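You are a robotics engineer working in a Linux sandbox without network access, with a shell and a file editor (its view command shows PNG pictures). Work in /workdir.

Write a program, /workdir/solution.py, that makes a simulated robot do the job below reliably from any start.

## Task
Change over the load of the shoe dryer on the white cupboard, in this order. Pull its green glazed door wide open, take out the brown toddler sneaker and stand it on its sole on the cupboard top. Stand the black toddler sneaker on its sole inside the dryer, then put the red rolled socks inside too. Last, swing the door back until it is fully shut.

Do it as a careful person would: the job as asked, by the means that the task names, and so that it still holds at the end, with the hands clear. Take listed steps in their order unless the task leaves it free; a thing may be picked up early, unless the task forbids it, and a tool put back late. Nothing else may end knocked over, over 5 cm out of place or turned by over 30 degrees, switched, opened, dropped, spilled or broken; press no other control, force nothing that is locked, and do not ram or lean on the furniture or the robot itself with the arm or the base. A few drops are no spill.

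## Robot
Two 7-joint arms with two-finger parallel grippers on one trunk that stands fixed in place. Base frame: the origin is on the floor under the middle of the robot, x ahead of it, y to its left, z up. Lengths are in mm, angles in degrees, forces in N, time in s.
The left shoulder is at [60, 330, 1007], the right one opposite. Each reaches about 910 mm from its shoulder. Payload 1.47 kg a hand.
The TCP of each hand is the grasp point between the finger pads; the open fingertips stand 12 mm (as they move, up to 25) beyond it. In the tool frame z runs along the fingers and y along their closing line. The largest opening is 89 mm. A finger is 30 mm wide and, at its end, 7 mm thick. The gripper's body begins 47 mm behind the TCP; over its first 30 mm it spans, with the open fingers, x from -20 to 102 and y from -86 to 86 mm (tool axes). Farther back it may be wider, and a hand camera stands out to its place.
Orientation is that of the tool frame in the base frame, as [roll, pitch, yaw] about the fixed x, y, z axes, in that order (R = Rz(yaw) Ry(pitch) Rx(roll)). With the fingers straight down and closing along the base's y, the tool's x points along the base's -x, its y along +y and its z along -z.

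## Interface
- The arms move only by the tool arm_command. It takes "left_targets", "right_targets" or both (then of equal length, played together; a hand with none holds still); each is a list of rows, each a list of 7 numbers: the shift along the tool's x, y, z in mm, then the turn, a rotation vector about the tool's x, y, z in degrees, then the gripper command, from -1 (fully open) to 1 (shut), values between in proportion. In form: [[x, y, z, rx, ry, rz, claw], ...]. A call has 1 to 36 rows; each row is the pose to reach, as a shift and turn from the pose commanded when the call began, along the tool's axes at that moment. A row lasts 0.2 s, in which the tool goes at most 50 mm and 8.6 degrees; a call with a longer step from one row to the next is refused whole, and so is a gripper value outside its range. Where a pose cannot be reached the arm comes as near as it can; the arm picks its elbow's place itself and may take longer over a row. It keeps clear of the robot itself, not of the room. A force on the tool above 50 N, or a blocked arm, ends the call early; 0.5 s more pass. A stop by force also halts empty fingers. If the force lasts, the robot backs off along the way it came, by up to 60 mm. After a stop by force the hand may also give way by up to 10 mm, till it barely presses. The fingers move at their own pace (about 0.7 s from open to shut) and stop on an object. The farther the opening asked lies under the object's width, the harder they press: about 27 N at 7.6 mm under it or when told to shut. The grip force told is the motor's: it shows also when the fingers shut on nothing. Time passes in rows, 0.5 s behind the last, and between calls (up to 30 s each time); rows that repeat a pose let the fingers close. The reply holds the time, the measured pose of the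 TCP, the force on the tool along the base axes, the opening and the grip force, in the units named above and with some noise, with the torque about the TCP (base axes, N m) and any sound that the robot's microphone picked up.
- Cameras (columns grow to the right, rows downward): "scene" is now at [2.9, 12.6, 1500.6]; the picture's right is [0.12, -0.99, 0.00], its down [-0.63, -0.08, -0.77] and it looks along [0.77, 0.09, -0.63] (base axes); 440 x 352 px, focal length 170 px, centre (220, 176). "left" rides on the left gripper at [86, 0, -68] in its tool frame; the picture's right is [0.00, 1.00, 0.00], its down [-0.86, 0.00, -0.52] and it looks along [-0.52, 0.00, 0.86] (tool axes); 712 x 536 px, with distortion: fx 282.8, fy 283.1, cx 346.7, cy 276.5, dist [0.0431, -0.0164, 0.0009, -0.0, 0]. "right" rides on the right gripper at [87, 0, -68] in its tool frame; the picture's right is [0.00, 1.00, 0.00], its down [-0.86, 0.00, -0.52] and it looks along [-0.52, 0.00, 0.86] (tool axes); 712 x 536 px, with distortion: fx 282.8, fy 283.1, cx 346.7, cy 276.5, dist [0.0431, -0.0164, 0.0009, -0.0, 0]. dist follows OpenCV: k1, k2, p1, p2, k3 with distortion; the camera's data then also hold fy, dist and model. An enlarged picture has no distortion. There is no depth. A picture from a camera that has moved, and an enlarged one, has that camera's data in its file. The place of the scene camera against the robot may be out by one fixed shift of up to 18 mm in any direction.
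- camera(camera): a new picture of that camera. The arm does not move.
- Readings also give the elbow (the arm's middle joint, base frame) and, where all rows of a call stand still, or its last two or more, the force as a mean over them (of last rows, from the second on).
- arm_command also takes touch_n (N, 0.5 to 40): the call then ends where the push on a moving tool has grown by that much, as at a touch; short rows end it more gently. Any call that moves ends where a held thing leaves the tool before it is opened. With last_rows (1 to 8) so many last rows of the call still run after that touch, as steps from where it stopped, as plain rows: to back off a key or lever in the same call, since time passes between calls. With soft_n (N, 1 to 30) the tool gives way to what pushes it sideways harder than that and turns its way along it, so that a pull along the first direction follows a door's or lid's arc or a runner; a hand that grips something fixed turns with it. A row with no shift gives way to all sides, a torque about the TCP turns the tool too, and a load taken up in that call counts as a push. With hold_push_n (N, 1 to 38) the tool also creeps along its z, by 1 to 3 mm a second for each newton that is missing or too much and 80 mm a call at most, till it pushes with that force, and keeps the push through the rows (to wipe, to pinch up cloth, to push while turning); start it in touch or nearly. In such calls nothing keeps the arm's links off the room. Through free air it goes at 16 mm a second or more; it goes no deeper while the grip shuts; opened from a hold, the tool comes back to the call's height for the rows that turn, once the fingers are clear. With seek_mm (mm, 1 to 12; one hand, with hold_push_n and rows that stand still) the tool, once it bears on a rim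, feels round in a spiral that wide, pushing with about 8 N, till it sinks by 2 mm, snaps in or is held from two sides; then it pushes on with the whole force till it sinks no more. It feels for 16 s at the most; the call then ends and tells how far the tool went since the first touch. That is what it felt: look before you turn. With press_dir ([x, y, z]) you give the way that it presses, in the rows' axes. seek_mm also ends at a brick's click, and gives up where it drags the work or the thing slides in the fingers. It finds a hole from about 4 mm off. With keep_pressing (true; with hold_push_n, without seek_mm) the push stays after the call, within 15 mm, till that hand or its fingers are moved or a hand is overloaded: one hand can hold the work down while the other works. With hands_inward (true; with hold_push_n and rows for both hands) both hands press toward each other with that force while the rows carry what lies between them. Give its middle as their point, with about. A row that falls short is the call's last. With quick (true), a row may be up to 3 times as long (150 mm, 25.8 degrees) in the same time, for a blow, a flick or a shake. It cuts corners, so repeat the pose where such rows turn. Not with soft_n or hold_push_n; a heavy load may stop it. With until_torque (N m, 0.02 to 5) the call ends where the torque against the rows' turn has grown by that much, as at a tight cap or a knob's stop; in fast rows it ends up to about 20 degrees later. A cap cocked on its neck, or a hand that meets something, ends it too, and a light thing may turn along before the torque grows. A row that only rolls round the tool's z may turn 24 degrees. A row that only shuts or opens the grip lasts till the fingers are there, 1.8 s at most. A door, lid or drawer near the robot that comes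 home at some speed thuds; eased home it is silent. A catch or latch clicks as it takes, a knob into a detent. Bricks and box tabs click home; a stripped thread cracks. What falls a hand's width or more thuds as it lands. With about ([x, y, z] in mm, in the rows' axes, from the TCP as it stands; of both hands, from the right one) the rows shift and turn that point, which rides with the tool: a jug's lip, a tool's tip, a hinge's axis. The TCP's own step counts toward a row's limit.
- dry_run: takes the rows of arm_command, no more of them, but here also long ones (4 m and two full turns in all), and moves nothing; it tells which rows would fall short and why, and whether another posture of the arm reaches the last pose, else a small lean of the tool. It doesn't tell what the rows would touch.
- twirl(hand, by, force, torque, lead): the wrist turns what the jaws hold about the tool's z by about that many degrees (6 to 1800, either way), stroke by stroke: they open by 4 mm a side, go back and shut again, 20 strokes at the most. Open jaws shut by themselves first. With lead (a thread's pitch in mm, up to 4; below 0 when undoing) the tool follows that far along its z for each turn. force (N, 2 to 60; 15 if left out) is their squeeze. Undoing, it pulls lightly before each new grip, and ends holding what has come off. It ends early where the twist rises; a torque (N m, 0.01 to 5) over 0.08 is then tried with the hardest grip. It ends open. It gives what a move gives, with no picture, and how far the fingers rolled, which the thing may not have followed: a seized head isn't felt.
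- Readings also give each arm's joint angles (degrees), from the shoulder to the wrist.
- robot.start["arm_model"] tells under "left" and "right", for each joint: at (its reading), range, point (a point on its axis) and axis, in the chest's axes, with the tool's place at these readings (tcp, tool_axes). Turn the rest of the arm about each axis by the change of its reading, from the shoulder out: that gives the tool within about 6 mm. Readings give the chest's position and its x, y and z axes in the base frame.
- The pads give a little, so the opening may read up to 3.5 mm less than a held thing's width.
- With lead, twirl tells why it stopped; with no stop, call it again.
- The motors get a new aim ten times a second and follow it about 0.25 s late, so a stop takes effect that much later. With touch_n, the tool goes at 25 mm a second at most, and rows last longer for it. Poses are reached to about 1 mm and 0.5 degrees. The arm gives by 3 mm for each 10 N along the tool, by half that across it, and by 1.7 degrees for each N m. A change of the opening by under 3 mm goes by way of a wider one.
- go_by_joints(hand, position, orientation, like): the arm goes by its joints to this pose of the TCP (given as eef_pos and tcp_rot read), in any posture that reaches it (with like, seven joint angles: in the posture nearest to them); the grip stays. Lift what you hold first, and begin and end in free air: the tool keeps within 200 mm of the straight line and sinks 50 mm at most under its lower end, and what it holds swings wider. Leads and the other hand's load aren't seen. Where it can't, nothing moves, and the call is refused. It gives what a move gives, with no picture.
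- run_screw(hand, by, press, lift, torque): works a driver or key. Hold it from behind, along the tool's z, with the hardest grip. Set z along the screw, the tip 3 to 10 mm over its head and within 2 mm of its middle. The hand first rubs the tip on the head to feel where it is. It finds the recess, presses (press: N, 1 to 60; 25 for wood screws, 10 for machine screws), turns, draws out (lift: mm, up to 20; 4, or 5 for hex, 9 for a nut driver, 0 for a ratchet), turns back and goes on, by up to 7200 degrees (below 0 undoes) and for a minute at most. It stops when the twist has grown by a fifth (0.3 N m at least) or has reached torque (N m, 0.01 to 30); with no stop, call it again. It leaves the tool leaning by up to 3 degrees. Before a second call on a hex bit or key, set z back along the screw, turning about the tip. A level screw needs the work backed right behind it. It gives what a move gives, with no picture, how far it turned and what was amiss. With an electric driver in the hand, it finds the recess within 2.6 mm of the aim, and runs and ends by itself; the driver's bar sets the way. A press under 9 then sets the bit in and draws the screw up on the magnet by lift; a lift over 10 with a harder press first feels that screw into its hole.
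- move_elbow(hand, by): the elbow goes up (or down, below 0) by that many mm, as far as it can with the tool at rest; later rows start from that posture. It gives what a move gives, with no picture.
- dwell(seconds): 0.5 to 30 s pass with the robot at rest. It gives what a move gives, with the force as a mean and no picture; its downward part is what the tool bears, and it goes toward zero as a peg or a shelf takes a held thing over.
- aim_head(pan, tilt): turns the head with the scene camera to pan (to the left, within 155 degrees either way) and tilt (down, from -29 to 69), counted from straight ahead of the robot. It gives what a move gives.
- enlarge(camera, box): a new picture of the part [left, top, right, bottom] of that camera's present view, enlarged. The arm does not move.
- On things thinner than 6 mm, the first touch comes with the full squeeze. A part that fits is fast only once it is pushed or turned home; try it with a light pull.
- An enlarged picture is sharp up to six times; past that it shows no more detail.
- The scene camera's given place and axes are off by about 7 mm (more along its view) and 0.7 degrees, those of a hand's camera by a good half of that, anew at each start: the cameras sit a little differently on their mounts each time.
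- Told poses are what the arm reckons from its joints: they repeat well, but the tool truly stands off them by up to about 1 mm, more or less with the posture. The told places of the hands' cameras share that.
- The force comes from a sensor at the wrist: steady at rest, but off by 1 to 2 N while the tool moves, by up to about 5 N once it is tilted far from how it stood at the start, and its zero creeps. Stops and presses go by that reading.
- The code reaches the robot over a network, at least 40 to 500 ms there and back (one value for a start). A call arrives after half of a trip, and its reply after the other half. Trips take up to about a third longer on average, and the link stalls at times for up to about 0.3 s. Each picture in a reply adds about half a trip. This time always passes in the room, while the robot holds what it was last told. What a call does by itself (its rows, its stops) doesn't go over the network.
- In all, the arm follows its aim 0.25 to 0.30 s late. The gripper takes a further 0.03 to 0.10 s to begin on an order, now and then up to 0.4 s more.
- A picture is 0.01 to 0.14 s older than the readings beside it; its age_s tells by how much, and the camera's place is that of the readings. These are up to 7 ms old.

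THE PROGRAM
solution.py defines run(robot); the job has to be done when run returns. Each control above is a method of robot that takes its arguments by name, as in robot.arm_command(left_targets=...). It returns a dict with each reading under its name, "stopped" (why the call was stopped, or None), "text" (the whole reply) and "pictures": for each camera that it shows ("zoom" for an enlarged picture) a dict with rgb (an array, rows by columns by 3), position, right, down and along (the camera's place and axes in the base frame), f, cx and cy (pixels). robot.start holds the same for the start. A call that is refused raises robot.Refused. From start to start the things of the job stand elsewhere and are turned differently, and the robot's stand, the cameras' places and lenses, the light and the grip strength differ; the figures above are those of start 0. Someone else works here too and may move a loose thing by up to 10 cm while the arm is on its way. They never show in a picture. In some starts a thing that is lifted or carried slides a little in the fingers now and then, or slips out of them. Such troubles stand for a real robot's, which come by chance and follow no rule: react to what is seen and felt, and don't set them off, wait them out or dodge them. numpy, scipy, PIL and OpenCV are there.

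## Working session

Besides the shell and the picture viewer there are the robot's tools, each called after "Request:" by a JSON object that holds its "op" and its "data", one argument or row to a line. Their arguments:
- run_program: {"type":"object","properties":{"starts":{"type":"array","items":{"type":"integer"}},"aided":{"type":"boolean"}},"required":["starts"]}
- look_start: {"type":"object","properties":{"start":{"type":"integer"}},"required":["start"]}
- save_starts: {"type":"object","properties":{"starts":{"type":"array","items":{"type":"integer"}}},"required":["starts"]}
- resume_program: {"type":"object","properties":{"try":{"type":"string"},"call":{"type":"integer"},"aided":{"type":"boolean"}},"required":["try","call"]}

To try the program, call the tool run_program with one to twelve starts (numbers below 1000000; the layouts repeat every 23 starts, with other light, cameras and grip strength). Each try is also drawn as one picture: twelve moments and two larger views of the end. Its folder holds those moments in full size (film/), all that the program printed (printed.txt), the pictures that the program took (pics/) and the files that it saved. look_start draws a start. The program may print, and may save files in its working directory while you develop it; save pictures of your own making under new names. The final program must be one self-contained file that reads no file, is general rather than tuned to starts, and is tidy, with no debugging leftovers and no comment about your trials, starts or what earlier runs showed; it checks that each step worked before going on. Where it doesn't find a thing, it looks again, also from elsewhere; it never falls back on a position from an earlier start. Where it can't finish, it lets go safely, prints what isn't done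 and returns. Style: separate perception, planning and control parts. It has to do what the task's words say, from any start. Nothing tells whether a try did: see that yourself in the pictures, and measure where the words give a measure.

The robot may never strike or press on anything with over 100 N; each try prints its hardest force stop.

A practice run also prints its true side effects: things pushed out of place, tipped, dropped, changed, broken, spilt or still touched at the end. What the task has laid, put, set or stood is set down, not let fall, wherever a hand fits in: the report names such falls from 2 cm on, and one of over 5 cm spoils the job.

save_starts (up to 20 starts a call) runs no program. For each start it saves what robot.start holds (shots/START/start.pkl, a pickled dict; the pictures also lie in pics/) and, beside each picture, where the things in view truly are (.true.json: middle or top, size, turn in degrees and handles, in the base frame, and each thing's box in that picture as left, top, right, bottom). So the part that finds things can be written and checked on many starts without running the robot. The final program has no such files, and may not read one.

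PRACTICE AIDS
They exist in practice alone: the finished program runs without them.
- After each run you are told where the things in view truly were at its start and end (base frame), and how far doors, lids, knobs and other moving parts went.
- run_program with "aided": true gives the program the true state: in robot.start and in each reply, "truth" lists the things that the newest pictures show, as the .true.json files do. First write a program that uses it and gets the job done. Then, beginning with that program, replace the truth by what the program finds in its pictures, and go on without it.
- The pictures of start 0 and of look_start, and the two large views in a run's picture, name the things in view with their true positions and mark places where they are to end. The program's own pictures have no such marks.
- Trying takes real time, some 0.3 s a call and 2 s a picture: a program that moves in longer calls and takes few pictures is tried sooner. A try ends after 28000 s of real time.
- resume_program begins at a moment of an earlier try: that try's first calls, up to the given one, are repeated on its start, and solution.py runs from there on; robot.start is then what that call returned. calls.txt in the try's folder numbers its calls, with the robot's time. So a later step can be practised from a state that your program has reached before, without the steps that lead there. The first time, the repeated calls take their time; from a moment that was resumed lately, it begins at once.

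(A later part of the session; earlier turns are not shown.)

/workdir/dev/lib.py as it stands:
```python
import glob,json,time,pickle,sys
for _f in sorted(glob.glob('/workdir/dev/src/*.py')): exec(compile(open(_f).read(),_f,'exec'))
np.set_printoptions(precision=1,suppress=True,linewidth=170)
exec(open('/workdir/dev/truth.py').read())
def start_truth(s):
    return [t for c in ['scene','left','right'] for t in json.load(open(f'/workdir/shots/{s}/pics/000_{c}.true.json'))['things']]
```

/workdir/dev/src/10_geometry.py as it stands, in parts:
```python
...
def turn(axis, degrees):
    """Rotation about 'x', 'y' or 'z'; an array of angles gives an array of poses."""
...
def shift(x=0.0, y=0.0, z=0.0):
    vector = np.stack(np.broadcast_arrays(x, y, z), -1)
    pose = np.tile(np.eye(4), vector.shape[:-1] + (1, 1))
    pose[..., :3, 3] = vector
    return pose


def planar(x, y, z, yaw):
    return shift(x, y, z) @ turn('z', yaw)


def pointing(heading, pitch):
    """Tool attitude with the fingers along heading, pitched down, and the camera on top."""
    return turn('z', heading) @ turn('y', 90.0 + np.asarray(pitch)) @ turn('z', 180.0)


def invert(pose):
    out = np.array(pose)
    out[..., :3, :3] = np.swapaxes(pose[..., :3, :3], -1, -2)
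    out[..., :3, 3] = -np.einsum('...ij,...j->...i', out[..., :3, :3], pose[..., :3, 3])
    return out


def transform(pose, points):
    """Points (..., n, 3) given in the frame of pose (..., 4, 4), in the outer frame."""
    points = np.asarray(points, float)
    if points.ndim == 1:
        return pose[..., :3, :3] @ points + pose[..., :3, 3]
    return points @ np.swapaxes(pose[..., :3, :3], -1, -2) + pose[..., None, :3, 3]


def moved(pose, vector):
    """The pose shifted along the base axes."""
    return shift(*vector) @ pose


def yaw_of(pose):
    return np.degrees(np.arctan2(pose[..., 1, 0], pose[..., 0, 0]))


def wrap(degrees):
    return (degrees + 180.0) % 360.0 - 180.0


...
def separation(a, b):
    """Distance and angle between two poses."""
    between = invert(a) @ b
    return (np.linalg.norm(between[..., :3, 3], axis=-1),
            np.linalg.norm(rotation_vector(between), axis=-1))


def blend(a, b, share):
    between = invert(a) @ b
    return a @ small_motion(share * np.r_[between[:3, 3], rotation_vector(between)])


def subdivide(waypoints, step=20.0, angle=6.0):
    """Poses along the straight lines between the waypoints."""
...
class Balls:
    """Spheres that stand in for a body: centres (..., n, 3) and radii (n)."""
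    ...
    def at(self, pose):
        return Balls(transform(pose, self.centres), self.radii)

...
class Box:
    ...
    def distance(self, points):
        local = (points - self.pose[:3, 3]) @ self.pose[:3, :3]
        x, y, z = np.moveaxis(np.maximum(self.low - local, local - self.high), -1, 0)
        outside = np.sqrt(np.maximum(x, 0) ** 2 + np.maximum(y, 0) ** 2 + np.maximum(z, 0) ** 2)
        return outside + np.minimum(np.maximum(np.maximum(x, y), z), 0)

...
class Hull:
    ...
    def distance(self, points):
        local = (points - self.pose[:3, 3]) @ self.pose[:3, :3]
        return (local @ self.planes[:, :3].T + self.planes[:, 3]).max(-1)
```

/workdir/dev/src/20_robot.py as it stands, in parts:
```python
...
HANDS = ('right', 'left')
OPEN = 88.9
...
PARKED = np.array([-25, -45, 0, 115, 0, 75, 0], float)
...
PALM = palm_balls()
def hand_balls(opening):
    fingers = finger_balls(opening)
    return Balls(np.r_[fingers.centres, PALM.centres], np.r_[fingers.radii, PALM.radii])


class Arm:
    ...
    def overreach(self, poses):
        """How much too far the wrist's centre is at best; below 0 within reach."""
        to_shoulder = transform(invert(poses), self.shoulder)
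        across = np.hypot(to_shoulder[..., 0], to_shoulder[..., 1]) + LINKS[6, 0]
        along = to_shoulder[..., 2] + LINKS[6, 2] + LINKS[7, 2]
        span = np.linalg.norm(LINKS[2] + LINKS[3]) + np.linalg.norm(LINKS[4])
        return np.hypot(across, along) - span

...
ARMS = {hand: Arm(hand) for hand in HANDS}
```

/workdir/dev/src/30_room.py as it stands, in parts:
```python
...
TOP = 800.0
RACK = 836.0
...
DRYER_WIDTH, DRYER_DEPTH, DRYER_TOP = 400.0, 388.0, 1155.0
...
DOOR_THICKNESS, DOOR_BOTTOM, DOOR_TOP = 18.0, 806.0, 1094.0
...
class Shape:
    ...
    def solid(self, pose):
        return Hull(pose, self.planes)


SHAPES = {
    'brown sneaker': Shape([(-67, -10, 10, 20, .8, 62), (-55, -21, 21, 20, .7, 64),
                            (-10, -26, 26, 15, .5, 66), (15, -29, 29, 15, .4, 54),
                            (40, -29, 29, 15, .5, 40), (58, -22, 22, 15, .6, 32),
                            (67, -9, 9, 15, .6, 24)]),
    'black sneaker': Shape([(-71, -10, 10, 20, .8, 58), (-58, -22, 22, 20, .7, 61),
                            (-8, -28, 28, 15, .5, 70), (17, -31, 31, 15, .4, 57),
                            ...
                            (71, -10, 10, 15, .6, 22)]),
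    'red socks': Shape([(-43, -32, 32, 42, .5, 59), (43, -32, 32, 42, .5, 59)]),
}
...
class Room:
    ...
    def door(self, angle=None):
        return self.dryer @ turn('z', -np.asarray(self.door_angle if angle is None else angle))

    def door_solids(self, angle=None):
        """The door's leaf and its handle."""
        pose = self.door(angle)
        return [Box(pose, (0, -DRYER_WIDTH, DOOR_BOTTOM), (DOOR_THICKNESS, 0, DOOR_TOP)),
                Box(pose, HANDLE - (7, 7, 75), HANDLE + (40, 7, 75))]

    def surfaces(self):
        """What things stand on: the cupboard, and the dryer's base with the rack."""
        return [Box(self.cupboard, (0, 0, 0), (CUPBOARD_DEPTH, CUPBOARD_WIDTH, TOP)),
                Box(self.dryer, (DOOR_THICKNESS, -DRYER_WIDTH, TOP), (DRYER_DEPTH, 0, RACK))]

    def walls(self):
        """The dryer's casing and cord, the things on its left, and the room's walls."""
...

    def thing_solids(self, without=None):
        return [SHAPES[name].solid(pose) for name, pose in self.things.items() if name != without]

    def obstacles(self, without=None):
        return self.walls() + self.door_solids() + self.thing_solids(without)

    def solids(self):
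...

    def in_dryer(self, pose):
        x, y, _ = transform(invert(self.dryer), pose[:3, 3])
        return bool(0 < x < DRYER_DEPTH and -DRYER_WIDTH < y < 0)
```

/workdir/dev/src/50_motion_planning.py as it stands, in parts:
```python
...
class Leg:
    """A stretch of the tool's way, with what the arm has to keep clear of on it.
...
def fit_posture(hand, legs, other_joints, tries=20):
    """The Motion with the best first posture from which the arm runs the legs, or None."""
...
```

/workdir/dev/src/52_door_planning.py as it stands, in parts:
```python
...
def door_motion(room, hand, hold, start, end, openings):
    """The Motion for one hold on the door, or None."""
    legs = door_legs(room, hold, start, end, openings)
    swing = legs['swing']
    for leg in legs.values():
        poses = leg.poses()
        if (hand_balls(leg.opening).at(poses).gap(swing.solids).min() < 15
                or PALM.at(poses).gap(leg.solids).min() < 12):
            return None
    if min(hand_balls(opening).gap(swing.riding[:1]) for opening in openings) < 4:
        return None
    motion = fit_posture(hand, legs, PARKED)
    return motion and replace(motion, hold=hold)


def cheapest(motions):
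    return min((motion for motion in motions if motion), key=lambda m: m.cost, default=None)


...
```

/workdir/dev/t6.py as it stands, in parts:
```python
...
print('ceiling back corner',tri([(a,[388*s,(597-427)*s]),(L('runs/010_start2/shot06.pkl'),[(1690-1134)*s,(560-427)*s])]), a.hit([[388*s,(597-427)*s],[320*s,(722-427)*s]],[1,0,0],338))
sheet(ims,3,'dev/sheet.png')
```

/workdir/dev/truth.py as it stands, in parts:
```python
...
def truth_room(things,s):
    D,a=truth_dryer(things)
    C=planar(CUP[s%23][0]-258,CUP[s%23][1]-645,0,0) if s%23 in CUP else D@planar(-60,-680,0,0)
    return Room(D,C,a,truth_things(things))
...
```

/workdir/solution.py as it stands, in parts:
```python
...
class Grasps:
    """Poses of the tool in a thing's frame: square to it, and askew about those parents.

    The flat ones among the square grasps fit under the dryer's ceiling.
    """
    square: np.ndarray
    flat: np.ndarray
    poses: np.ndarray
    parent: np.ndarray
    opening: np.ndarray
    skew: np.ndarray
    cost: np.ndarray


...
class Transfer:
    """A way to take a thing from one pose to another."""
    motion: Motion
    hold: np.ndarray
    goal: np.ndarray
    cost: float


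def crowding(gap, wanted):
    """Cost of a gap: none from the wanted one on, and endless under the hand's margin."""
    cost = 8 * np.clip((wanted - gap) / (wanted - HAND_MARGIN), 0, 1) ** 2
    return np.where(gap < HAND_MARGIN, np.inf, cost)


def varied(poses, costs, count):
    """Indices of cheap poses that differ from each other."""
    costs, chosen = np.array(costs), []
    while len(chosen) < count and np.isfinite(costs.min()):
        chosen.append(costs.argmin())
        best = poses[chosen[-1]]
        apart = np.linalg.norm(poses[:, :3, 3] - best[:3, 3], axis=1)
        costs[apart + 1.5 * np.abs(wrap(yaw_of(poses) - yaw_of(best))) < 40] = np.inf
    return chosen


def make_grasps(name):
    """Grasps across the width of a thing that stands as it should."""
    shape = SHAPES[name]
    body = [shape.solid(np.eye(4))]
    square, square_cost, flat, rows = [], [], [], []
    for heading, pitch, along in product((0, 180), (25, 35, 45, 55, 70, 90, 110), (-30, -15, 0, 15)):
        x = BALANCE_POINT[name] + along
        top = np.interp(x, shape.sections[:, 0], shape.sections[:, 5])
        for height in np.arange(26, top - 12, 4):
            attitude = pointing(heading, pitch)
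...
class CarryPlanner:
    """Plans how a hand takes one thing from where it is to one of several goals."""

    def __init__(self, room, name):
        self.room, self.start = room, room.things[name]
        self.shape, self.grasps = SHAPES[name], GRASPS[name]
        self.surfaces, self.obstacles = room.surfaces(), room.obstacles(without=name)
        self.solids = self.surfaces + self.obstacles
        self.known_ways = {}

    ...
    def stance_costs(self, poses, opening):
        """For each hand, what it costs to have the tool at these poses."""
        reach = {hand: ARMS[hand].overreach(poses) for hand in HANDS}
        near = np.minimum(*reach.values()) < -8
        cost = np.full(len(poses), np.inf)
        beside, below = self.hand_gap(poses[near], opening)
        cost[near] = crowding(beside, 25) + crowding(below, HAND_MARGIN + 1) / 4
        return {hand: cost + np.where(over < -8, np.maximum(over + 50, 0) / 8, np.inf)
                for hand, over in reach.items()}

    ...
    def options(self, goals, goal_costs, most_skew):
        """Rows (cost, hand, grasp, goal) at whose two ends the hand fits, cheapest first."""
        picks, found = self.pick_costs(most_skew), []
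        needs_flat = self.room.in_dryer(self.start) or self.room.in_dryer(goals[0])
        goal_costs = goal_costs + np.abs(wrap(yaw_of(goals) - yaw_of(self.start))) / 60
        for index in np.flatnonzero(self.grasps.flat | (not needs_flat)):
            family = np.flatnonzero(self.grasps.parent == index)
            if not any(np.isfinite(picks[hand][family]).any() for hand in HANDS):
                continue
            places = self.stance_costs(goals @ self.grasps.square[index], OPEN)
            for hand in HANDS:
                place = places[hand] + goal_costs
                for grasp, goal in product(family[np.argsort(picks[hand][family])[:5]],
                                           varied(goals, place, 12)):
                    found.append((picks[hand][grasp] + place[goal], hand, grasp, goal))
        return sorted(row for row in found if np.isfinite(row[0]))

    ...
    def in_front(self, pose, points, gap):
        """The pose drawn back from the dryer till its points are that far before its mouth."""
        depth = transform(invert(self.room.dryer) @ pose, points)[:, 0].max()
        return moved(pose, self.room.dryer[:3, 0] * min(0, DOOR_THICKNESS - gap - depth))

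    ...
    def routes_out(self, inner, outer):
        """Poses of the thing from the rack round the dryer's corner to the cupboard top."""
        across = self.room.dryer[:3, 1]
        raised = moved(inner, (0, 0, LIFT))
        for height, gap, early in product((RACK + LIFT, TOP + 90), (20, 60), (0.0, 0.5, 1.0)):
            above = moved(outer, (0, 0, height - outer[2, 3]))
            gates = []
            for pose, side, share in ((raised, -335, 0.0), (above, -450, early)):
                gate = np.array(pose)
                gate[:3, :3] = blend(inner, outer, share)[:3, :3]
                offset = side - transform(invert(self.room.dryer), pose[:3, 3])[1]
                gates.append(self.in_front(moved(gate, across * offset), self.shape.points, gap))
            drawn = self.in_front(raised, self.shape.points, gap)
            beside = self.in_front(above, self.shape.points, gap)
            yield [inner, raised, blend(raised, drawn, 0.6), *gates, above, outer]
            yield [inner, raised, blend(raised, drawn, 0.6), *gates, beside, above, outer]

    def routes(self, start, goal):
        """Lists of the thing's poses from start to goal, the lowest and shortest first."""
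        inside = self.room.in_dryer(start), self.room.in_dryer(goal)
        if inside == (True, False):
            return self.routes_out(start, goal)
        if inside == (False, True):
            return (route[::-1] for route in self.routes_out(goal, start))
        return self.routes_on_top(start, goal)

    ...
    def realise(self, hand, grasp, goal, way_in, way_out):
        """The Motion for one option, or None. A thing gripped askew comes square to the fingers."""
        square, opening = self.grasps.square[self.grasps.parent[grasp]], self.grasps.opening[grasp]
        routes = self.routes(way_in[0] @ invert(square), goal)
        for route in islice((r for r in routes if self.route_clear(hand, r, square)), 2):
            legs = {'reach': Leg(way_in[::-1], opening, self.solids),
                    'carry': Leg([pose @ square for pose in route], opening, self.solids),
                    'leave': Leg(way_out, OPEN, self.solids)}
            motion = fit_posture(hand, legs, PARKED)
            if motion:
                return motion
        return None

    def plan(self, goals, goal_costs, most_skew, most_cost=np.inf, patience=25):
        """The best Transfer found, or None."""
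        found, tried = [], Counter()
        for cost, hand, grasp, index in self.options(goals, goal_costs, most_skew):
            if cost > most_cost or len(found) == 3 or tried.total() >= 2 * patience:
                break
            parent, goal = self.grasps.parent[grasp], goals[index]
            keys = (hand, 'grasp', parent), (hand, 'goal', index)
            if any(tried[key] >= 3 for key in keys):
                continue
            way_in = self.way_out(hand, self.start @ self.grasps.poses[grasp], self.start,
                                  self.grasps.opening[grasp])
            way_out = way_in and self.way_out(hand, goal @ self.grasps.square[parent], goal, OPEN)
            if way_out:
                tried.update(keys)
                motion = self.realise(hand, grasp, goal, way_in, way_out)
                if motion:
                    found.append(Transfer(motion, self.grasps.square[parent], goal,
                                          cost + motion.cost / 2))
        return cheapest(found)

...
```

```bash
cd /workdir/dev; python3 - <<'E'
p='src/52_door_planning.py';s=open(p).read()
s=s.replace('''    if min(hand_balls(opening).gap(swing.riding[:1]) for opening in openings) < 4:
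        return None
    motion = fit_posture(hand, legs, PARKED)
    return motion and replace(motion, hold=hold)
''','''    leaf_gap = min(hand_balls(opening).gap(swing.riding[:1], 18.0) for opening in openings)
    motion = leaf_gap > 3 and fit_posture(hand, legs, PARKED)
    return motion and replace(motion, hold=hold, cost=motion.cost - leaf_gap / 4)
''')
open(p,'w').write(s)
p='src/30_room.py';s=open(p).read()
s=s.replace('''    def in_dryer(self, pose):''','''    def with_thing(self, name, pose):
        return replace(self, things={**self.things, name: pose})

    def without(self, name):
        return replace(self, things={key: pose for key, pose in self.things.items() if key != name})

    def in_dryer(self, pose):''')
s=s.replace('''    def thing_solids(self, without=None):
        return [SHAPES[name].solid(pose) for name, pose in self.things.items() if name != without]

    def obstacles(self, without=None):
        return self.walls() + self.door_solids() + self.thing_solids(without)
''','''    def thing_solids(self):
        return [SHAPES[name].solid(pose) for name, pose in self.things.items()]

    def obstacles(self):
        return self.walls() + self.door_solids() + self.thing_solids()
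''')
s=s.replace("SHAPES = {\n    'brown sneaker':","BROWN, BLACK, SOCKS = 'brown sneaker', 'black sneaker', 'red socks'\nSHAPES = {\n    BROWN:").replace("    'black sneaker': Shape","    BLACK: Shape").replace("    'red socks': Shape","    SOCKS: Shape")
open(p,'w').write(s)
E
cat > src/54_carry_planning.py <<'E'


# ======================================================================================
# Planning: picking up and setting down
# ======================================================================================

HAND_MARGIN = 6.0
SURFACE_ALLOWANCE = 3.0
LIFT = 20.0
OPENINGS = OPEN, 76.0
SLIGHT_SKEW, MOST_SKEW = 21.0, 45.0
LOWEST_GRIP = {BROWN: 26, BLACK: 26, SOCKS: 30}


@dataclass
class Grasps:
    """Poses of the tool in a thing's frame: square to it, and askew about those parents.

    The flat ones among the square grasps fit under the dryer's ceiling.
    """
    square: np.ndarray
    square_cost: np.ndarray
    flat: np.ndarray
    poses: np.ndarray
    parent: np.ndarray
    opening: np.ndarray
    skew: np.ndarray
    cost: np.ndarray


@dataclass
class Transfer:
    """A way to take a thing from one pose to another."""
    name: str
    start: np.ndarray
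    goal: np.ndarray
    motion: Motion
    cost: float

    def sweep(self):
        """The room that the hand and the thing need for it, without the way on high."""
        reach, carry = self.motion.legs['reach'], self.motion.legs['carry']
        hands = hand_balls(reach.opening).at(subdivide(reach.waypoints[-2:], 30))
        ends = SHAPES[self.name].balls.at(np.array([self.goal]))
        leaving = hand_balls(OPEN).at(carry.waypoints[-1][None])
        parts = hands, ends, leaving
        return Balls(np.vstack([part.centres.reshape(-1, 3) for part in parts]),
                     np.hstack([np.tile(part.radii, len(part.centres)) for part in parts]))


def crowding(gap, wanted):
    """Cost of a gap: none from the wanted one on, and endless under the hand's margin."""
    cost = 8 * np.clip((wanted - gap) / (wanted - HAND_MARGIN), 0, 1) ** 2
    return np.where(gap < HAND_MARGIN, np.inf, cost)


def varied(poses, costs, count):
    """Indices of cheap poses that differ from each other."""
    costs, chosen = np.array(costs), []
    while len(chosen) < count and np.isfinite(costs.min()):
        chosen.append(costs.argmin())
        best = poses[chosen[-1]]
        apart = np.linalg.norm(poses[:, :3, 3] - best[:3, 3], axis=1)
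        costs[apart + 1.5 * np.abs(wrap(yaw_of(poses) - yaw_of(best))) < 35] = np.inf
    return chosen


def make_grasps(name):
    """Grasps across the width of a thing that stands as it should."""
    shape, lowest = SHAPES[name], LOWEST_GRIP[name]
    body = [shape.solid(np.eye(4))]
    square, square_cost, flat, rows = [], [], [], []
    for heading, pitch, x in product((0, 180), (20, 33, 45, 58, 72, 90, 110), (-34, -17, 0, 15, 30)):
        attitude = pointing(heading, pitch)
        top = np.interp(x, shape.sections[:, 0], shape.sections[:, 5])
        heights = [height for height in np.arange(lowest, top - 12, 4)
                   if PALM.at(shift(x, 0, height) @ attitude).gap(body) > 5]
        if not heights or abs(x) > shape.length / 2 - 25:
            continue
        height = heights[0]
        for yaw, roll, opening in product((0, 10, -10, 20, -20, 30, -30), (0, 12, -12, 24, -24),
                                          OPENINGS):
            pose = planar(x, 0, height + abs(roll) / 2, yaw) @ turn('x', roll) @ attitude
            rows.append((pose, len(square), opening, np.hypot(yaw, 1.3 * roll)))
        square.append(shift(x, 0, height) @ attitude)
        square_cost.append((x / 11) ** 2 + (height - lowest) / 3 + max(0, 40 - pitch) / 8)
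        flat.append(pitch <= 45)
    poses, parent, opening, skew = map(np.array, zip(*rows))
    play = np.zeros(len(poses))
    for width in OPENINGS:
        play[opening == width] = hand_balls(width).at(poses[opening == width]).gap(body)
    cost = np.array(square_cost)[parent] + (skew / 9) ** 2 + 0.1 * np.maximum(10 - play, 0) ** 2
    keep = play > 3
    return Grasps(np.array(square), np.array(square_cost), np.array(flat), poses[keep],
                  parent[keep], opening[keep], skew[keep], cost[keep])


GRASPS = {name: make_grasps(name) for name in SHAPES}


class CarryPlanner:
    """Plans how a hand takes one thing from where it is to one of several goals."""

    def __init__(self, room, name):
        self.room, self.name, self.start = room, name, room.things[name]
        self.shape, self.grasps = SHAPES[name], GRASPS[name]
        self.surfaces, self.obstacles = room.surfaces(), room.without(name).obstacles()
        self.solids = self.surfaces + self.obstacles
        self.known_ways = {}

    def hand_gaps(self, poses, opening):
        balls = hand_balls(opening).at(poses)
        return balls.gap(self.obstacles, 25.0), balls.gap(self.surfaces, 5.0) + SURFACE_ALLOWANCE

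    def stance_costs(self, poses, opening, hands=HANDS):
        """For each hand, what it costs to have the tool at these poses."""
        reach = {hand: ARMS[hand].overreach(poses) for hand in hands}
        near = np.min(list(reach.values()), 0) < -8
        cost = np.full(len(poses), np.inf)
        beside, below = self.hand_gaps(poses[near], opening)
        cost[near] = crowding(beside, 25) + crowding(below, HAND_MARGIN + 1) / 4
        return {hand: cost + np.where(over < -8, np.maximum(over + 50, 0) / 8, np.inf)
                for hand, over in reach.items()}

    def pick_costs(self, chosen):
        grasps = self.grasps
        costs = {hand: np.full(len(grasps.cost), np.inf) for hand in HANDS}
        for opening in OPENINGS:
            these = chosen & (grasps.opening == opening)
            for hand, cost in self.stance_costs(self.start @ grasps.poses[these], opening).items():
                costs[hand][these] = cost + grasps.cost[these]
        return costs

    def options(self, goals, goal_costs, most_skew):
        """Rows (cost, hand, grasp, goal) at whose two ends the hand fits, cheapest first."""
        grasps, found = self.grasps, []
        under_ceiling = self.room.in_dryer(self.start) or self.room.in_dryer(goals[0])
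        picks = self.pick_costs((grasps.skew <= most_skew)
                                & (grasps.flat[grasps.parent] | (not under_ceiling)))
        goal_costs = goal_costs + np.abs(wrap(yaw_of(goals) - yaw_of(self.start))) / 60
        for parent, square in enumerate(grasps.square):
            family = np.flatnonzero(grasps.parent == parent)
            hands = [hand for hand in HANDS if np.isfinite(picks[hand][family]).any()]
            places = hands and self.stance_costs(goals @ square, OPENINGS[-1], hands)
            for hand in hands:
                place = places[hand] + goal_costs
                for grasp, goal in product(family[np.argsort(picks[hand][family])[:5]],
                                           varied(goals, place, 14)):
                    found.append((picks[hand][grasp] + place[goal], hand, grasp, goal))
        return sorted(row for row in found if np.isfinite(row[0]))

    def way_out(self, hand, hold, thing, opening):
        """The Leg by which the open hand leaves the thing for free air, or None."""
        key = hand, hold.tobytes(), opening
        if key not in self.known_ways:
            leg = self._clear_way_out(hand, hold, thing, opening)
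            self.known_ways[key] = leg and fit_posture(hand, {'out': leg}, PARKED, 10) and leg
        return self.known_ways[key]

    def _clear_way_out(self, hand, hold, thing, opening):
        backward = -hold[:3, 2] * (1, 1, 0)
        along = thing[:3, 0] * np.sign(backward @ thing[:3, 0] + 1e-6)
        homeward = (ARMS[hand].shoulder - hold[:3, 3]) * (1, 1, 0)
        homeward /= np.linalg.norm(homeward)
        body = [self.shape.solid(thing)]
        inside = self.room.in_dryer(thing)
        steps = [-hold[:3, 2] * 60, along * 45 + (0, 0, 45), along * 60 + (0, 0, 25), (0, 0, 60)]
        for step, drift in product(steps[inside:], (0, 30)):
            first = moved(hold, step)
            last = (self.in_front(first, np.zeros((1, 3)), 10) if inside
                    else moved(first, homeward * drift + (0, 0, max(0, TOP + 125 - first[2, 3]))))
            poses = subdivide([hold, first, last], 10)
            if (ARMS[hand].overreach(poses).max() < -6
                    and np.min(self.hand_gaps(poses, opening)) > HAND_MARGIN - 1
                    and hand_balls(opening).at(poses).gap(body).min() > 2.5):
                return Leg([hold, first, last], opening, self.solids)
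        return None

    def in_front(self, pose, points, gap):
        """The pose drawn back from the dryer till its points are that far before its mouth."""
        depth = transform(invert(self.room.dryer) @ pose, points)[:, 0].max()
        return moved(pose, self.room.dryer[:3, 0] * min(0, DOOR_THICKNESS - gap - depth))

    def routes_on_top(self, start, goal):
        for height in (LIFT, 90):
            a, b = moved(start, (0, 0, height)), moved(goal, (0, 0, height))
            yield [start, a, b, goal]
            halfway = moved(a, (b[:3, 3] - a[:3, 3]) / 2)
            yield [start, a, halfway, b, goal]

    def routes_out(self, inner, outer):
        """Poses of the thing from the rack round the dryer's corner to the cupboard top."""
        across = self.room.dryer[:3, 1]
        raised = moved(inner, (0, 0, LIFT))
        for height, gap, early in product((RACK + LIFT, TOP + 90), (20, 60), (0.0, 0.5, 1.0)):
            above = moved(outer, (0, 0, height - outer[2, 3]))
            gates = []
            for pose, side, share in ((raised, -335, 0.0), (above, -450, early)):
                gate = np.array(pose)
                gate[:3, :3] = blend(inner, outer, share)[:3, :3]
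                offset = side - transform(invert(self.room.dryer), pose[:3, 3])[1]
                gates.append(self.in_front(moved(gate, across * offset), self.shape.points, gap))
            drawn = self.in_front(raised, self.shape.points, gap)
            beside = self.in_front(above, self.shape.points, gap)
            yield [inner, raised, blend(raised, drawn, 0.6), *gates, above, outer]
            yield [inner, raised, blend(raised, drawn, 0.6), *gates, beside, above, outer]

    def routes(self, start, goal):
        """Lists of the thing's poses from start to goal, the lowest and shortest first."""
        inside = self.room.in_dryer(start), self.room.in_dryer(goal)
        if inside == (True, False):
            return self.routes_out(start, goal)
        if inside == (False, True):
            return (route[::-1] for route in self.routes_out(goal, start))
        return self.routes_on_top(start, goal)

    def route_clear(self, hand, route, hold):
        things = subdivide(route, 15)
        if ARMS[hand].overreach(things @ hold).max() > -4:
            return False
        gaps = self.shape.balls.at(things).gap(self.obstacles, 30.0)
        ramp = 3.0 * np.arange(len(gaps))
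        needed = np.minimum(np.minimum(gaps[0] + ramp - 6, gaps[-1] + ramp[::-1] - 6), 12)
        return ((gaps > needed).all()
                and np.min(self.hand_gaps(things[2:] @ hold, self.shape.width)) > HAND_MARGIN)

    def realise(self, hand, square, goal, way_in, way_out):
        """The Motion for one option, or None. A thing gripped askew comes square to the fingers."""
        routes = self.routes(way_in.waypoints[0] @ invert(square), goal)
        for route in islice((r for r in routes if self.route_clear(hand, r, square)), 2):
            legs = {'reach': replace(way_in, waypoints=way_in.waypoints[::-1]),
                    'carry': replace(way_in, waypoints=[pose @ square for pose in route]),
                    'leave': way_out}
            motion = fit_posture(hand, legs, PARKED)
            if motion:
                return replace(motion, hold=square)
        return None

    def plan(self, goals, goal_costs, most_skew):
        """The best Transfer found, or None."""
        found, tried = [], Counter()
        options = self.options(goals, goal_costs, most_skew) if len(goals) else []
        for cost, hand, grasp, index in options:
            if len(found) == 3 or tried.total() >= 60 or (found and cost > found[0].cost):
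                break
            parent, goal = self.grasps.parent[grasp], goals[index]
            square = self.grasps.square[parent]
            keys = (hand, 'grasp', parent), (hand, 'goal', index)
            if any(tried[key] >= 3 for key in keys):
                continue
            way_in = self.way_out(hand, self.start @ self.grasps.poses[grasp], self.start,
                                  self.grasps.opening[grasp])
            way_out = way_in and (self.way_out(hand, goal @ square, goal, OPENINGS[0])
                                  or self.way_out(hand, goal @ square, goal, OPENINGS[1]))
            if way_out:
                tried.update(keys)
                motion = self.realise(hand, square, goal, way_in, way_out)
                if motion:
                    found.append(Transfer(self.name, self.start, goal, motion,
                                          cost + motion.cost / 2))
        return cheapest(found)
E
cat > src/56_strategy.py <<'E'


# ======================================================================================
# Planning: where things go, and in which steps
# ======================================================================================

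GOOD_COST, EXTRA_STEP_COST = 38.0, 8.0
RACK_SIDE = {BLACK: -130.0, SOCKS: -275.0}


def free_spots(room, name, poses, wanted_gap):
    """Those of the poses at which the thing stands free, and their costs."""
    gap = SHAPES[name].balls.at(poses).gap(room.without(name).obstacles(), wanted_gap)
    return poses[gap > 12], crowding(gap[gap > 12], wanted_gap)


def rack_spots(room, name):
    """Places on the rack, clear of the shut door."""
    yaws = [end + yaw for end in (0, 180) for yaw in (-30, -15, 0, 15, 30, 45)]
    depth, side, yaw = np.array(list(product((0, 15, 45, 90), range(-320, -80, 20), yaws))).T
    front = transform(turn('z', yaw), SHAPES[name].points)[..., 0].min(1)
    poses = room.dryer @ planar(36 + depth - front, side, RACK, yaw)
    poses, costs = free_spots(room, name, poses, 45.0)
    local = invert(room.dryer) @ poses
    front = transform(local, SHAPES[name].points)[..., 0].min(1)
    return poses, (costs + np.abs(front - 51) / 20 + 2 * np.abs(local[:, 1, 0])
                   + np.abs(local[:, 1, 3] - RACK_SIDE[name]) / 30)


def top_spots(room, name, keep_clear=()):
    """Places on the cupboard beside the dryer, clear of the door's swing and of the sweeps."""
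    x, y, yaw = np.array(list(product(range(55, 340, 19), range(45, 330, 19), range(0, 360, 15)))).T
    local = planar(x, y, TOP, yaw)
    outline = transform(local, SHAPES[name].points)
    edge = np.minimum(outline[..., 0].min(1), outline[..., 1].min(1) - 5)
    from_hinge = transform(invert(room.dryer) @ room.cupboard, outline)
    beside = (from_hinge[..., 1] < -DRYER_WIDTH - 12).all(1)
    poses, costs = free_spots(room, name, room.cupboard @ local[beside & (edge > 0)], 55.0)
    outline = transform(invert(room.cupboard) @ poses, SHAPES[name].points)
    costs += np.maximum(0, 40 - outline[..., :2].min((1, 2))) ** 2 / 150
    for sweep in keep_clear:
        low = sweep.centres[:, 2] - sweep.radii < TOP + SHAPES[name].height + 20
        centres = transform(invert(poses), sweep.centres[low])
        gap = (SHAPES[name].solid(np.eye(4)).distance(centres) - sweep.radii[low]).min(1)
        costs += np.interp(gap, (-15, HAND_MARGIN, 12, 35), (22, 14, 5, 0))
    return poses, costs


def deliver(room, name, keep_clear):
    """The Transfer that takes a thing straight to its place, or None."""
    spots = top_spots(room, name, keep_clear) if name == BROWN else rack_spots(room, name)
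    return CarryPlanner(room, name).plan(*spots, SLIGHT_SKEW)


def restage(room, name):
    """A Transfer to a place on the cupboard from which the thing goes well into the dryer."""
    planner, grasps = CarryPlanner(room, name), GRASPS[name]
    (spots, costs), (rack, rack_costs) = top_spots(room, name), rack_spots(room, name)
    onward = np.full(len(spots), np.inf)
    for index in np.flatnonzero(grasps.flat & (grasps.square_cost < 12)):
        square = grasps.square[index]
        picks = planner.stance_costs(spots @ square, OPEN)
        places = planner.stance_costs(rack @ square, OPEN)
        for hand in HANDS:
            detour = heading_costs(hand, spots @ square)
            onward = np.minimum(onward, grasps.square_cost[index] + picks[hand] + detour
                                + (places[hand] + rack_costs).min(initial=np.inf))
    keep = np.isfinite(onward)
    transfer = planner.plan(spots[keep], costs[keep] / 3 + onward[keep], MOST_SKEW)
    if transfer:
        transfer.cost -= onward[(spots == transfer.goal).all((1, 2))].min()
    return transfer


def heading_costs(hand, poses):
    """Cost of fingers that do not point away from the shoulder."""
    away = poses[:, :3, 3] - ARMS[hand].shoulder
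    headings = [np.degrees(np.arctan2(v[:, 1], v[:, 0])) for v in (away, poses[:, :3, 2])]
    return (wrap(headings[0] - headings[1]) / 25) ** 2


def total_cost(steps):
    return sum(step.cost + EXTRA_STEP_COST for step in steps) - EXTRA_STEP_COST if steps else np.inf


def own_steps(room, name, keep_clear=()):
    """Transfers of the thing itself that take it to its place; none if there is no way."""
    direct = deliver(room, name, keep_clear)
    steps = [direct] if direct else []
    if total_cost(steps) < GOOD_COST or name == BROWN:
        return steps
    first = restage(room, name)
    second = first and deliver(room.with_thing(name, first.goal), name, keep_clear)
    return min(steps, [first, second] if second else [], key=total_cost)


def plan_steps(room, name, keep_clear=()):
    """Transfers that take a thing to its place, if need be after setting another one aside."""
    steps = own_steps(room, name, keep_clear)
    for other in (SOCKS, BROWN, BLACK):
        if total_cost(steps) < 2 * GOOD_COST:
            break
        if other == name or room.in_dryer(room.things[other]):
            continue
        unhindered = own_steps(room.without(other), name)
        if total_cost(unhindered) > total_cost(steps) - 30 or not unhindered:
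            continue
        spots = top_spots(room, other, [step.sweep() for step in unhindered])
        aside = CarryPlanner(room, other).plan(*spots, MOST_SKEW)
        rest = aside and own_steps(room.with_thing(other, aside.goal), name)
        steps = min(steps, [aside, *rest] if rest else [], key=total_cost)
    return steps


def room_for_later(room):
    """The sweeps by which the black sneaker and the socks would go into the emptied dryer."""
    room, sweeps = room.without(BROWN), []
    for name in (BLACK, SOCKS):
        steps = own_steps(room, name)
        sweeps += [step.sweep() for step in steps]
        room = room.with_thing(name, steps[-1].goal) if steps else room.without(name)
    return sweeps
E
cat > t7.py <<'E'
exec(open('/workdir/dev/lib.py').read())
def d(room,T):
    H=T.motion.hold;z=H[:3,2];g=invert(room.dryer)@T.goal
    sk=separation(invert(T.start)@T.motion.legs['reach'].waypoints[-1],H)[1]
    return f"{T.name[:2]} {T.motion.hand[0]} c{T.cost:.0f} x{H[0,3]:.0f} h{H[2,3]:.0f} p{np.degrees(np.arctan2(-z[2],z[0])):.0f} sk{sk:.0f} w{T.motion.legs['reach'].opening:.0f} ({g[0,3]:.0f},{g[1,3]:.0f},{yaw_of(g):.0f})"
def solve(room):
    out=[]
    for n in SHAPES:
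        steps=plan_steps(room,n,room_for_later(room) if n==BROWN else ())
        if not steps: out.append(n[:2]+' NONE');room=room.without(n) if n!=BROWN else room.with_thing(n,shift(0,0,-500))
        for T in steps: out.append(d(room,T));room=room.with_thing(T.name,T.goal)
        if n not in room.things: room=room.with_thing(n,room.dryer@shift(300,-100,RACK))
    return out
if __name__=='__main__':
  for s in map(int,sys.argv[1:]) if len(sys.argv)>1 else range(23):
    room=truth_room(start_truth(s),s);room.door_angle=105;t=time.time()
    print(s,' | '.join(solve(room)),round(time.time()-t),flush=True)
E
export OMP_NUM_THREADS=1 OPENBLAS_NUM_THREADS=1
(timeout 570 python3 t7.py 5 7 8 10 12 0 1 2 3 4 6 9  > o1.txt 2>&1 &  timeout 570 python3 t7.py 13 18 21 11 14 15 16 17 19 20 22 > o2.txt 2>&1; wait); cat o1.txt o2.txt
```

```text
5 br r c50 x-34 h50 p147 sk0 w89 (256,-601,-150) | bl r c28 x-17 h54 p33 sk0 w76 (122,-140,15) | re r c13 x-17 h30 p33 sk0 w89 (94,-260,0) 5
7 br l c12 x15 h26 p147 sk0 w89 (28,-468,180) | bl r c29 x15 h26 p135 sk0 w76 (102,-240,-150) | re r c33 x-17 h30 p33 sk10 w89 (86,-140,15) 4
8 br r c33 x-17 h38 p147 sk0 w89 (218,-468,-150) | bl r c28 x30 h26 p90 sk23 w89 (9,-487,180) | bl l c10 x15 h26 p135 sk0 w89 (122,-140,180) | re r c15 x-17 h30 p45 sk0 w89 (94,-260,0) 4
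10 br r c27 x0 h30 p147 sk0 w89 (256,-544,-120) | bl r c57 x-34 h38 p20 sk38 w89 (47,-487,15) | bl r c23 x-17 h46 p45 sk0 w89 (122,-160,15) | re r c9 x-17 h30 p45 sk0 w89 (94,-280,0) 6
12 br r c56 x15 h26 p147 sk0 w89 (104,-620,-165) | bl r c41 x-34 h30 p72 sk31 w89 (237,-506,15) | bl r c24 x-17 h46 p45 sk0 w89 (122,-160,0) | re r c9 x-17 h30 p45 sk0 w89 (94,-280,0) 8
0 br r c36 x30 h26 p147 sk0 w89 (302,-591,-138) | bl r c30 x30 h26 p135 sk10 w89 (122,-120,-165) | re r c11 x-17 h30 p33 sk0 w89 (94,-260,-0) 7
1 br r c20 x15 h26 p147 sk0 w89 (204,-468,-157) | bl r c31 x-17 h46 p45 sk16 w89 (122,-160,0) | re r c12 x15 h30 p147 sk0 w89 (94,-280,180) 7
2 br r c15 x15 h26 p147 sk0 w89 (28,-468,180) | bl r c25 x-17 h46 p45 sk0 w89 (122,-120,15) | re r c21 x15 h30 p135 sk16 w89 (94,-260,180) 6
3 br r c12 x0 h30 p147 sk0 w89 (261,-506,175) | bl r c27 x-17 h46 p45 sk0 w76 (122,-160,-0) | re r c8 x-17 h30 p45 sk0 w89 (94,-280,-0) 4
4 br r c10 x15 h26 p147 sk0 w89 (53,-473,-169) | bl r c13 x15 h26 p135 sk0 w89 (122,-140,180) | re r c19 x0 h42 p135 sk16 w89 (94,-260,180) 5
6 br r c31 x-17 h38 p147 sk0 w89 (237,-487,-165) | bl r c21 x-17 h46 p45 sk0 w76 (107,-140,15) | re r c14 x15 h30 p135 sk0 w89 (101,-260,-165) 4
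9 br r c13 x0 h30 p147 sk0 w89 (230,-518,180) | bl l c11 x15 h26 p135 sk0 w89 (122,-140,180) | re r c14 x-17 h30 p45 sk0 w89 (94,-260,-0) 5
13 br l c40 x15 h26 p147 sk0 w89 (47,-626,123) | bl l c37 x-17 h54 p33 sk20 w89 (122,-120,15) | re l c29 x-17 h42 p135 sk16 w89 (94,-260,180) 4
18 br r c46 x15 h26 p147 sk10 w89 (47,-563,135) | bl r c29 x-17 h38 p135 sk23 w89 (199,-487,-150) | bl r c18 x0 h26 p135 sk0 w89 (107,-260,-165) | re r c27 x-17 h30 p33 sk16 w89 (86,-140,15) 5
21 br l c39 x15 h26 p147 sk0 w89 (-19,-466,148) | bl r c37 x30 h26 p147 sk20 w89 (102,-240,-150) | re r c5 x0 h30 p90 sk0 w89 (-43,-598,-32) | re l c20 x-17 h30 p33 sk0 w89 (94,-120,-0) 3
11 br r c9 x15 h26 p147 sk0 w89 (-19,-504,-160) | bl r c24 x-17 h46 p45 sk0 w89 (102,-120,30) | re r c11 x-17 h30 p33 sk0 w89 (94,-280,-0) 4
14 br r c21 x15 h26 p147 sk0 w89 (256,-582,-120) | bl r c26 x-17 h46 p45 sk10 w89 (122,-140,0) | re r c12 x-17 h30 p33 sk0 w89 (94,-260,0) 4
15 br r c44 x-34 h50 p147 sk0 w89 (104,-487,-75) | bl r c25 x15 h26 p135 sk16 w89 (122,-120,-165) | re r c10 x15 h30 p135 sk0 w89 (94,-260,180) 5
16 br r c16 x15 h26 p147 sk0 w89 (261,-521,-105) | bl r c23 x15 h34 p160 sk0 w89 (111,-160,-135) | re r c24 x0 h42 p135 sk12 w89 (94,-280,180) 14
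17 br r c24 x15 h26 p147 sk0 w89 (217,-637,-156) | bl l c18 x15 h26 p135 sk12 w89 (122,-140,180) | re r c8 x15 h30 p135 sk0 w89 (86,-260,-165) 3
19 br r c17 x15 h26 p147 sk0 w89 (59,-467,-158) | bl r c32 x-17 h46 p147 sk20 w89 (122,-140,180) | re r c11 x15 h30 p135 sk0 w89 (94,-260,180) 4
20 br r c21 x0 h30 p147 sk0 w89 (256,-601,-165) | bl r c23 x-17 h54 p33 sk0 w76 (122,-120,15) | re r c12 x15 h30 p135 sk0 w89 (101,-240,-165) 5
22 br r c47 x30 h26 p147 sk0 w89 (9,-468,165) | bl r c16 x15 h26 p135 sk10 w89 (122,-120,-165) | re r c22 x-17 h30 p33 sk16 w89 (94,-260,0) 6
```

```bash
cd /workdir/dev; cat > pl.py <<'E'
# picture helpers for development
def load(f):
    p=pickle.load(open(f,'rb'));return p
def cam_of(p):
    C=shift(*p['position']);C[:3,:3]=np.c_[p['right'],p['down'],p['along']];return C
def proj(p,P):
    q=transform(invert(cam_of(p)),np.array(P,float));x,y=q[...,0]/q[...,2],q[...,1]/q[...,2]
    k=p.get('dist') or [0]*5;r=x*x+y*y;s=1+k[0]*r+k[1]*r*r
    return np.stack([p['f']*(x*s+2*k[2]*x*y)+p['cx'],p.get('fy',p['f'])*(y*s+k[2]*(r+2*y*y))+p['cy']],-1)
def rectify(p,F,xs,ys,z):
    X,Y=np.meshgrid(xs,ys,indexing='ij');uv=proj(p,transform(F,np.stack([X,Y,X*0+z],-1))).astype(np.float32)
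    return cv2.remap(p['rgb'][:,:,::-1].copy(),uv[...,0],uv[...,1],cv2.INTER_LINEAR)
E
python3 - <<'E'
exec(open('/workdir/dev/lib.py').read());exec(open('/workdir/dev/pl.py').read())
ims=[]
for s in (1,3,4,9):
    room=truth_room(start_truth(s),s);p=load(f'/workdir/runs/011_start{s}/shot02.pkl')
    im=rectify(p,room.dryer,np.arange(520,-130,-1.),np.arange(-330,-800,-1.),800);im=np.clip(im*1.5,0,255).astype(np.uint8)
    for u in range(-100,520,50): cv2.line(im,(0,520-u),(12,520-u),(0,255,255));cv2.putText(im,str(u),(14,524-u),0,.4,(0,255,255))
    for v in range(-350,-800,-50): cv2.line(im,(-330-v,0),(-330-v,12),(0,255,255));cv2.putText(im,str(-v),(-342-v,24),0,.4,(0,255,255))
    c=transform(invert(room.dryer)@room.cupboard,[(0,700,800),(0,0,800),(480,0,800),(480,700,800)]);cv2.polylines(im,[np.int32(np.c_[-330-c[:,1],520-c[:,0]])],False,(0,255,0))
    ims.append(im)
print(load('/workdir/runs/011_start1/shot01.pkl')['rgb'].shape,load('/workdir/runs/011_start1/shot01.pkl')['f'])
cv2.imwrite('sheet.png',np.hstack(ims))
E
```

```text
Traceback (most recent call last):
  File "<stdin>", line 5, in <module>
  File "<string>", line 11, in rectify
  File "<string>", line 8, in proj
ValueError: The truth value of an array with more than one element is ambiguous. Use a.any() or a.all()
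```

View /workdir/dev/sheet.png

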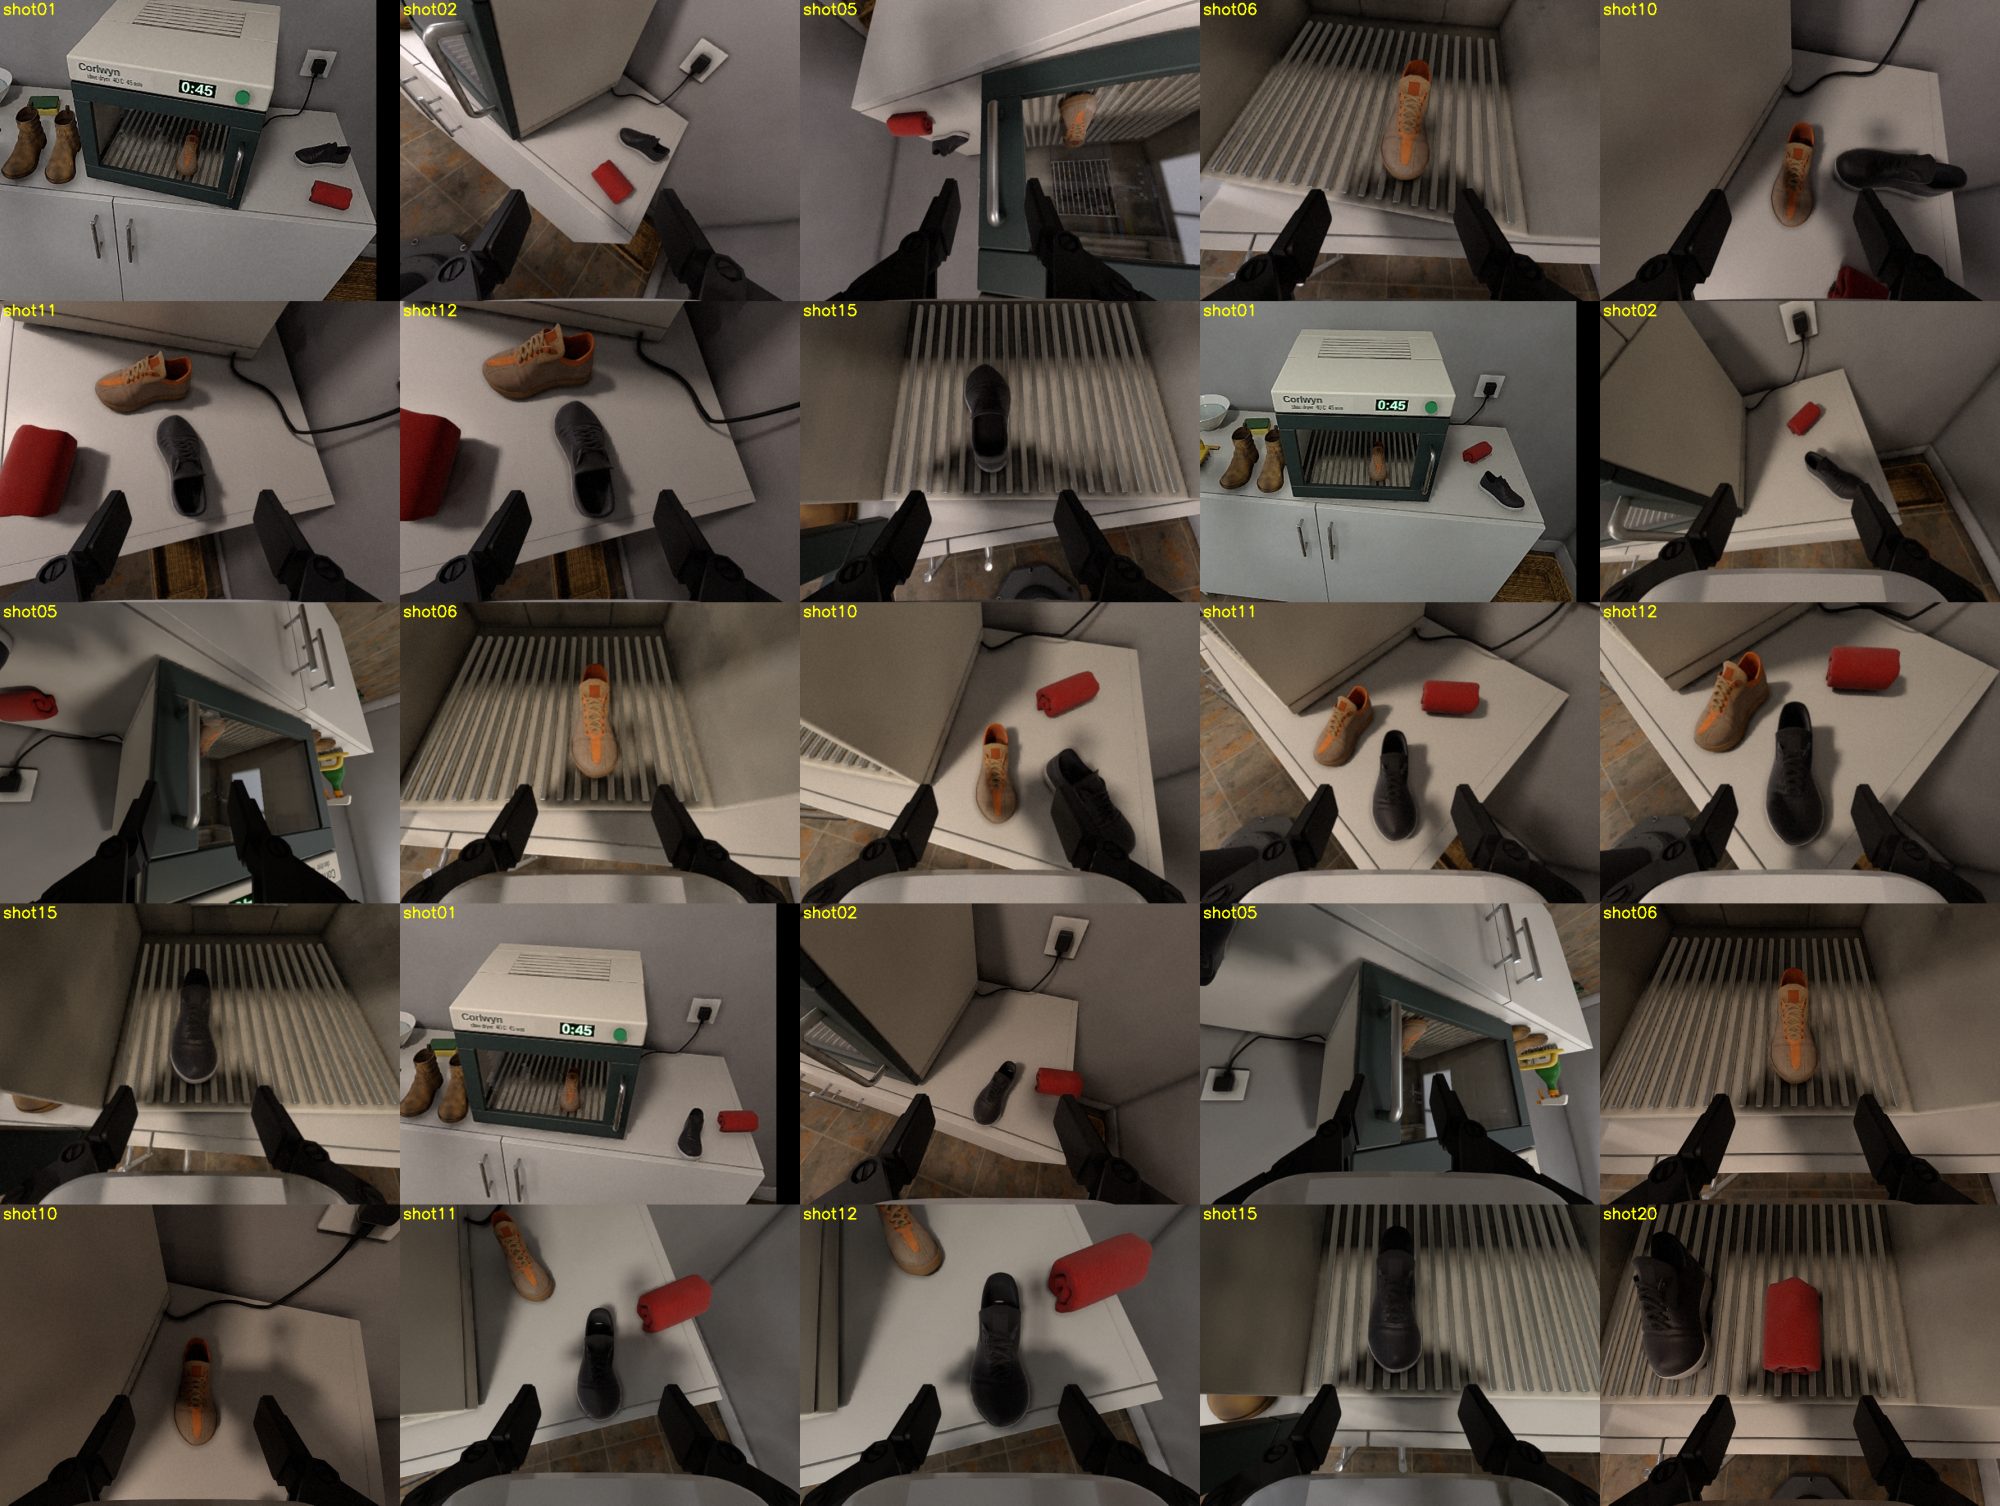

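```bash
cd /workdir/dev; sed -i "s/k=p.get('dist') or \[0\]\*5/k=p.get('dist',[0]*5)/" pl.py
python3 - <<'E'
exec(open('/workdir/dev/lib.py').read());exec(open('/workdir/dev/pl.py').read())
ims=[]
for s in (1,3,4,9):
    room=truth_room(start_truth(s),s);p=load(f'/workdir/runs/011_start{s}/shot02.pkl')
    im=rectify(p,room.dryer,np.arange(520,-130,-1.),np.arange(-330,-800,-1.),800);im=np.clip(im*1.5,0,255).astype(np.uint8)
    for u in range(-100,520,50): cv2.line(im,(0,520-u),(12,520-u),(0,255,255));cv2.putText(im,str(u),(14,524-u),0,.4,(0,255,255))
    for v in range(-350,-800,-50): cv2.line(im,(-330-v,0),(-330-v,12),(0,255,255));cv2.putText(im,str(-v),(-342-v,24),0,.4,(0,255,255))
    c=transform(invert(room.dryer)@room.cupboard,[(0,700,800),(0,0,800),(480,0,800),(480,700,800)]);cv2.polylines(im,[np.int32(np.c_[-330-c[:,1],520-c[:,0]])],False,(0,255,0))
    ims.append(im)
print(load('/workdir/runs/011_start1/shot01.pkl')['rgb'].shape,load('/workdir/runs/011_start1/shot01.pkl')['f'])
cv2.imwrite('sheet.png',np.hstack(ims))
E
```

```text
(352, 440, 3) 417.4
```

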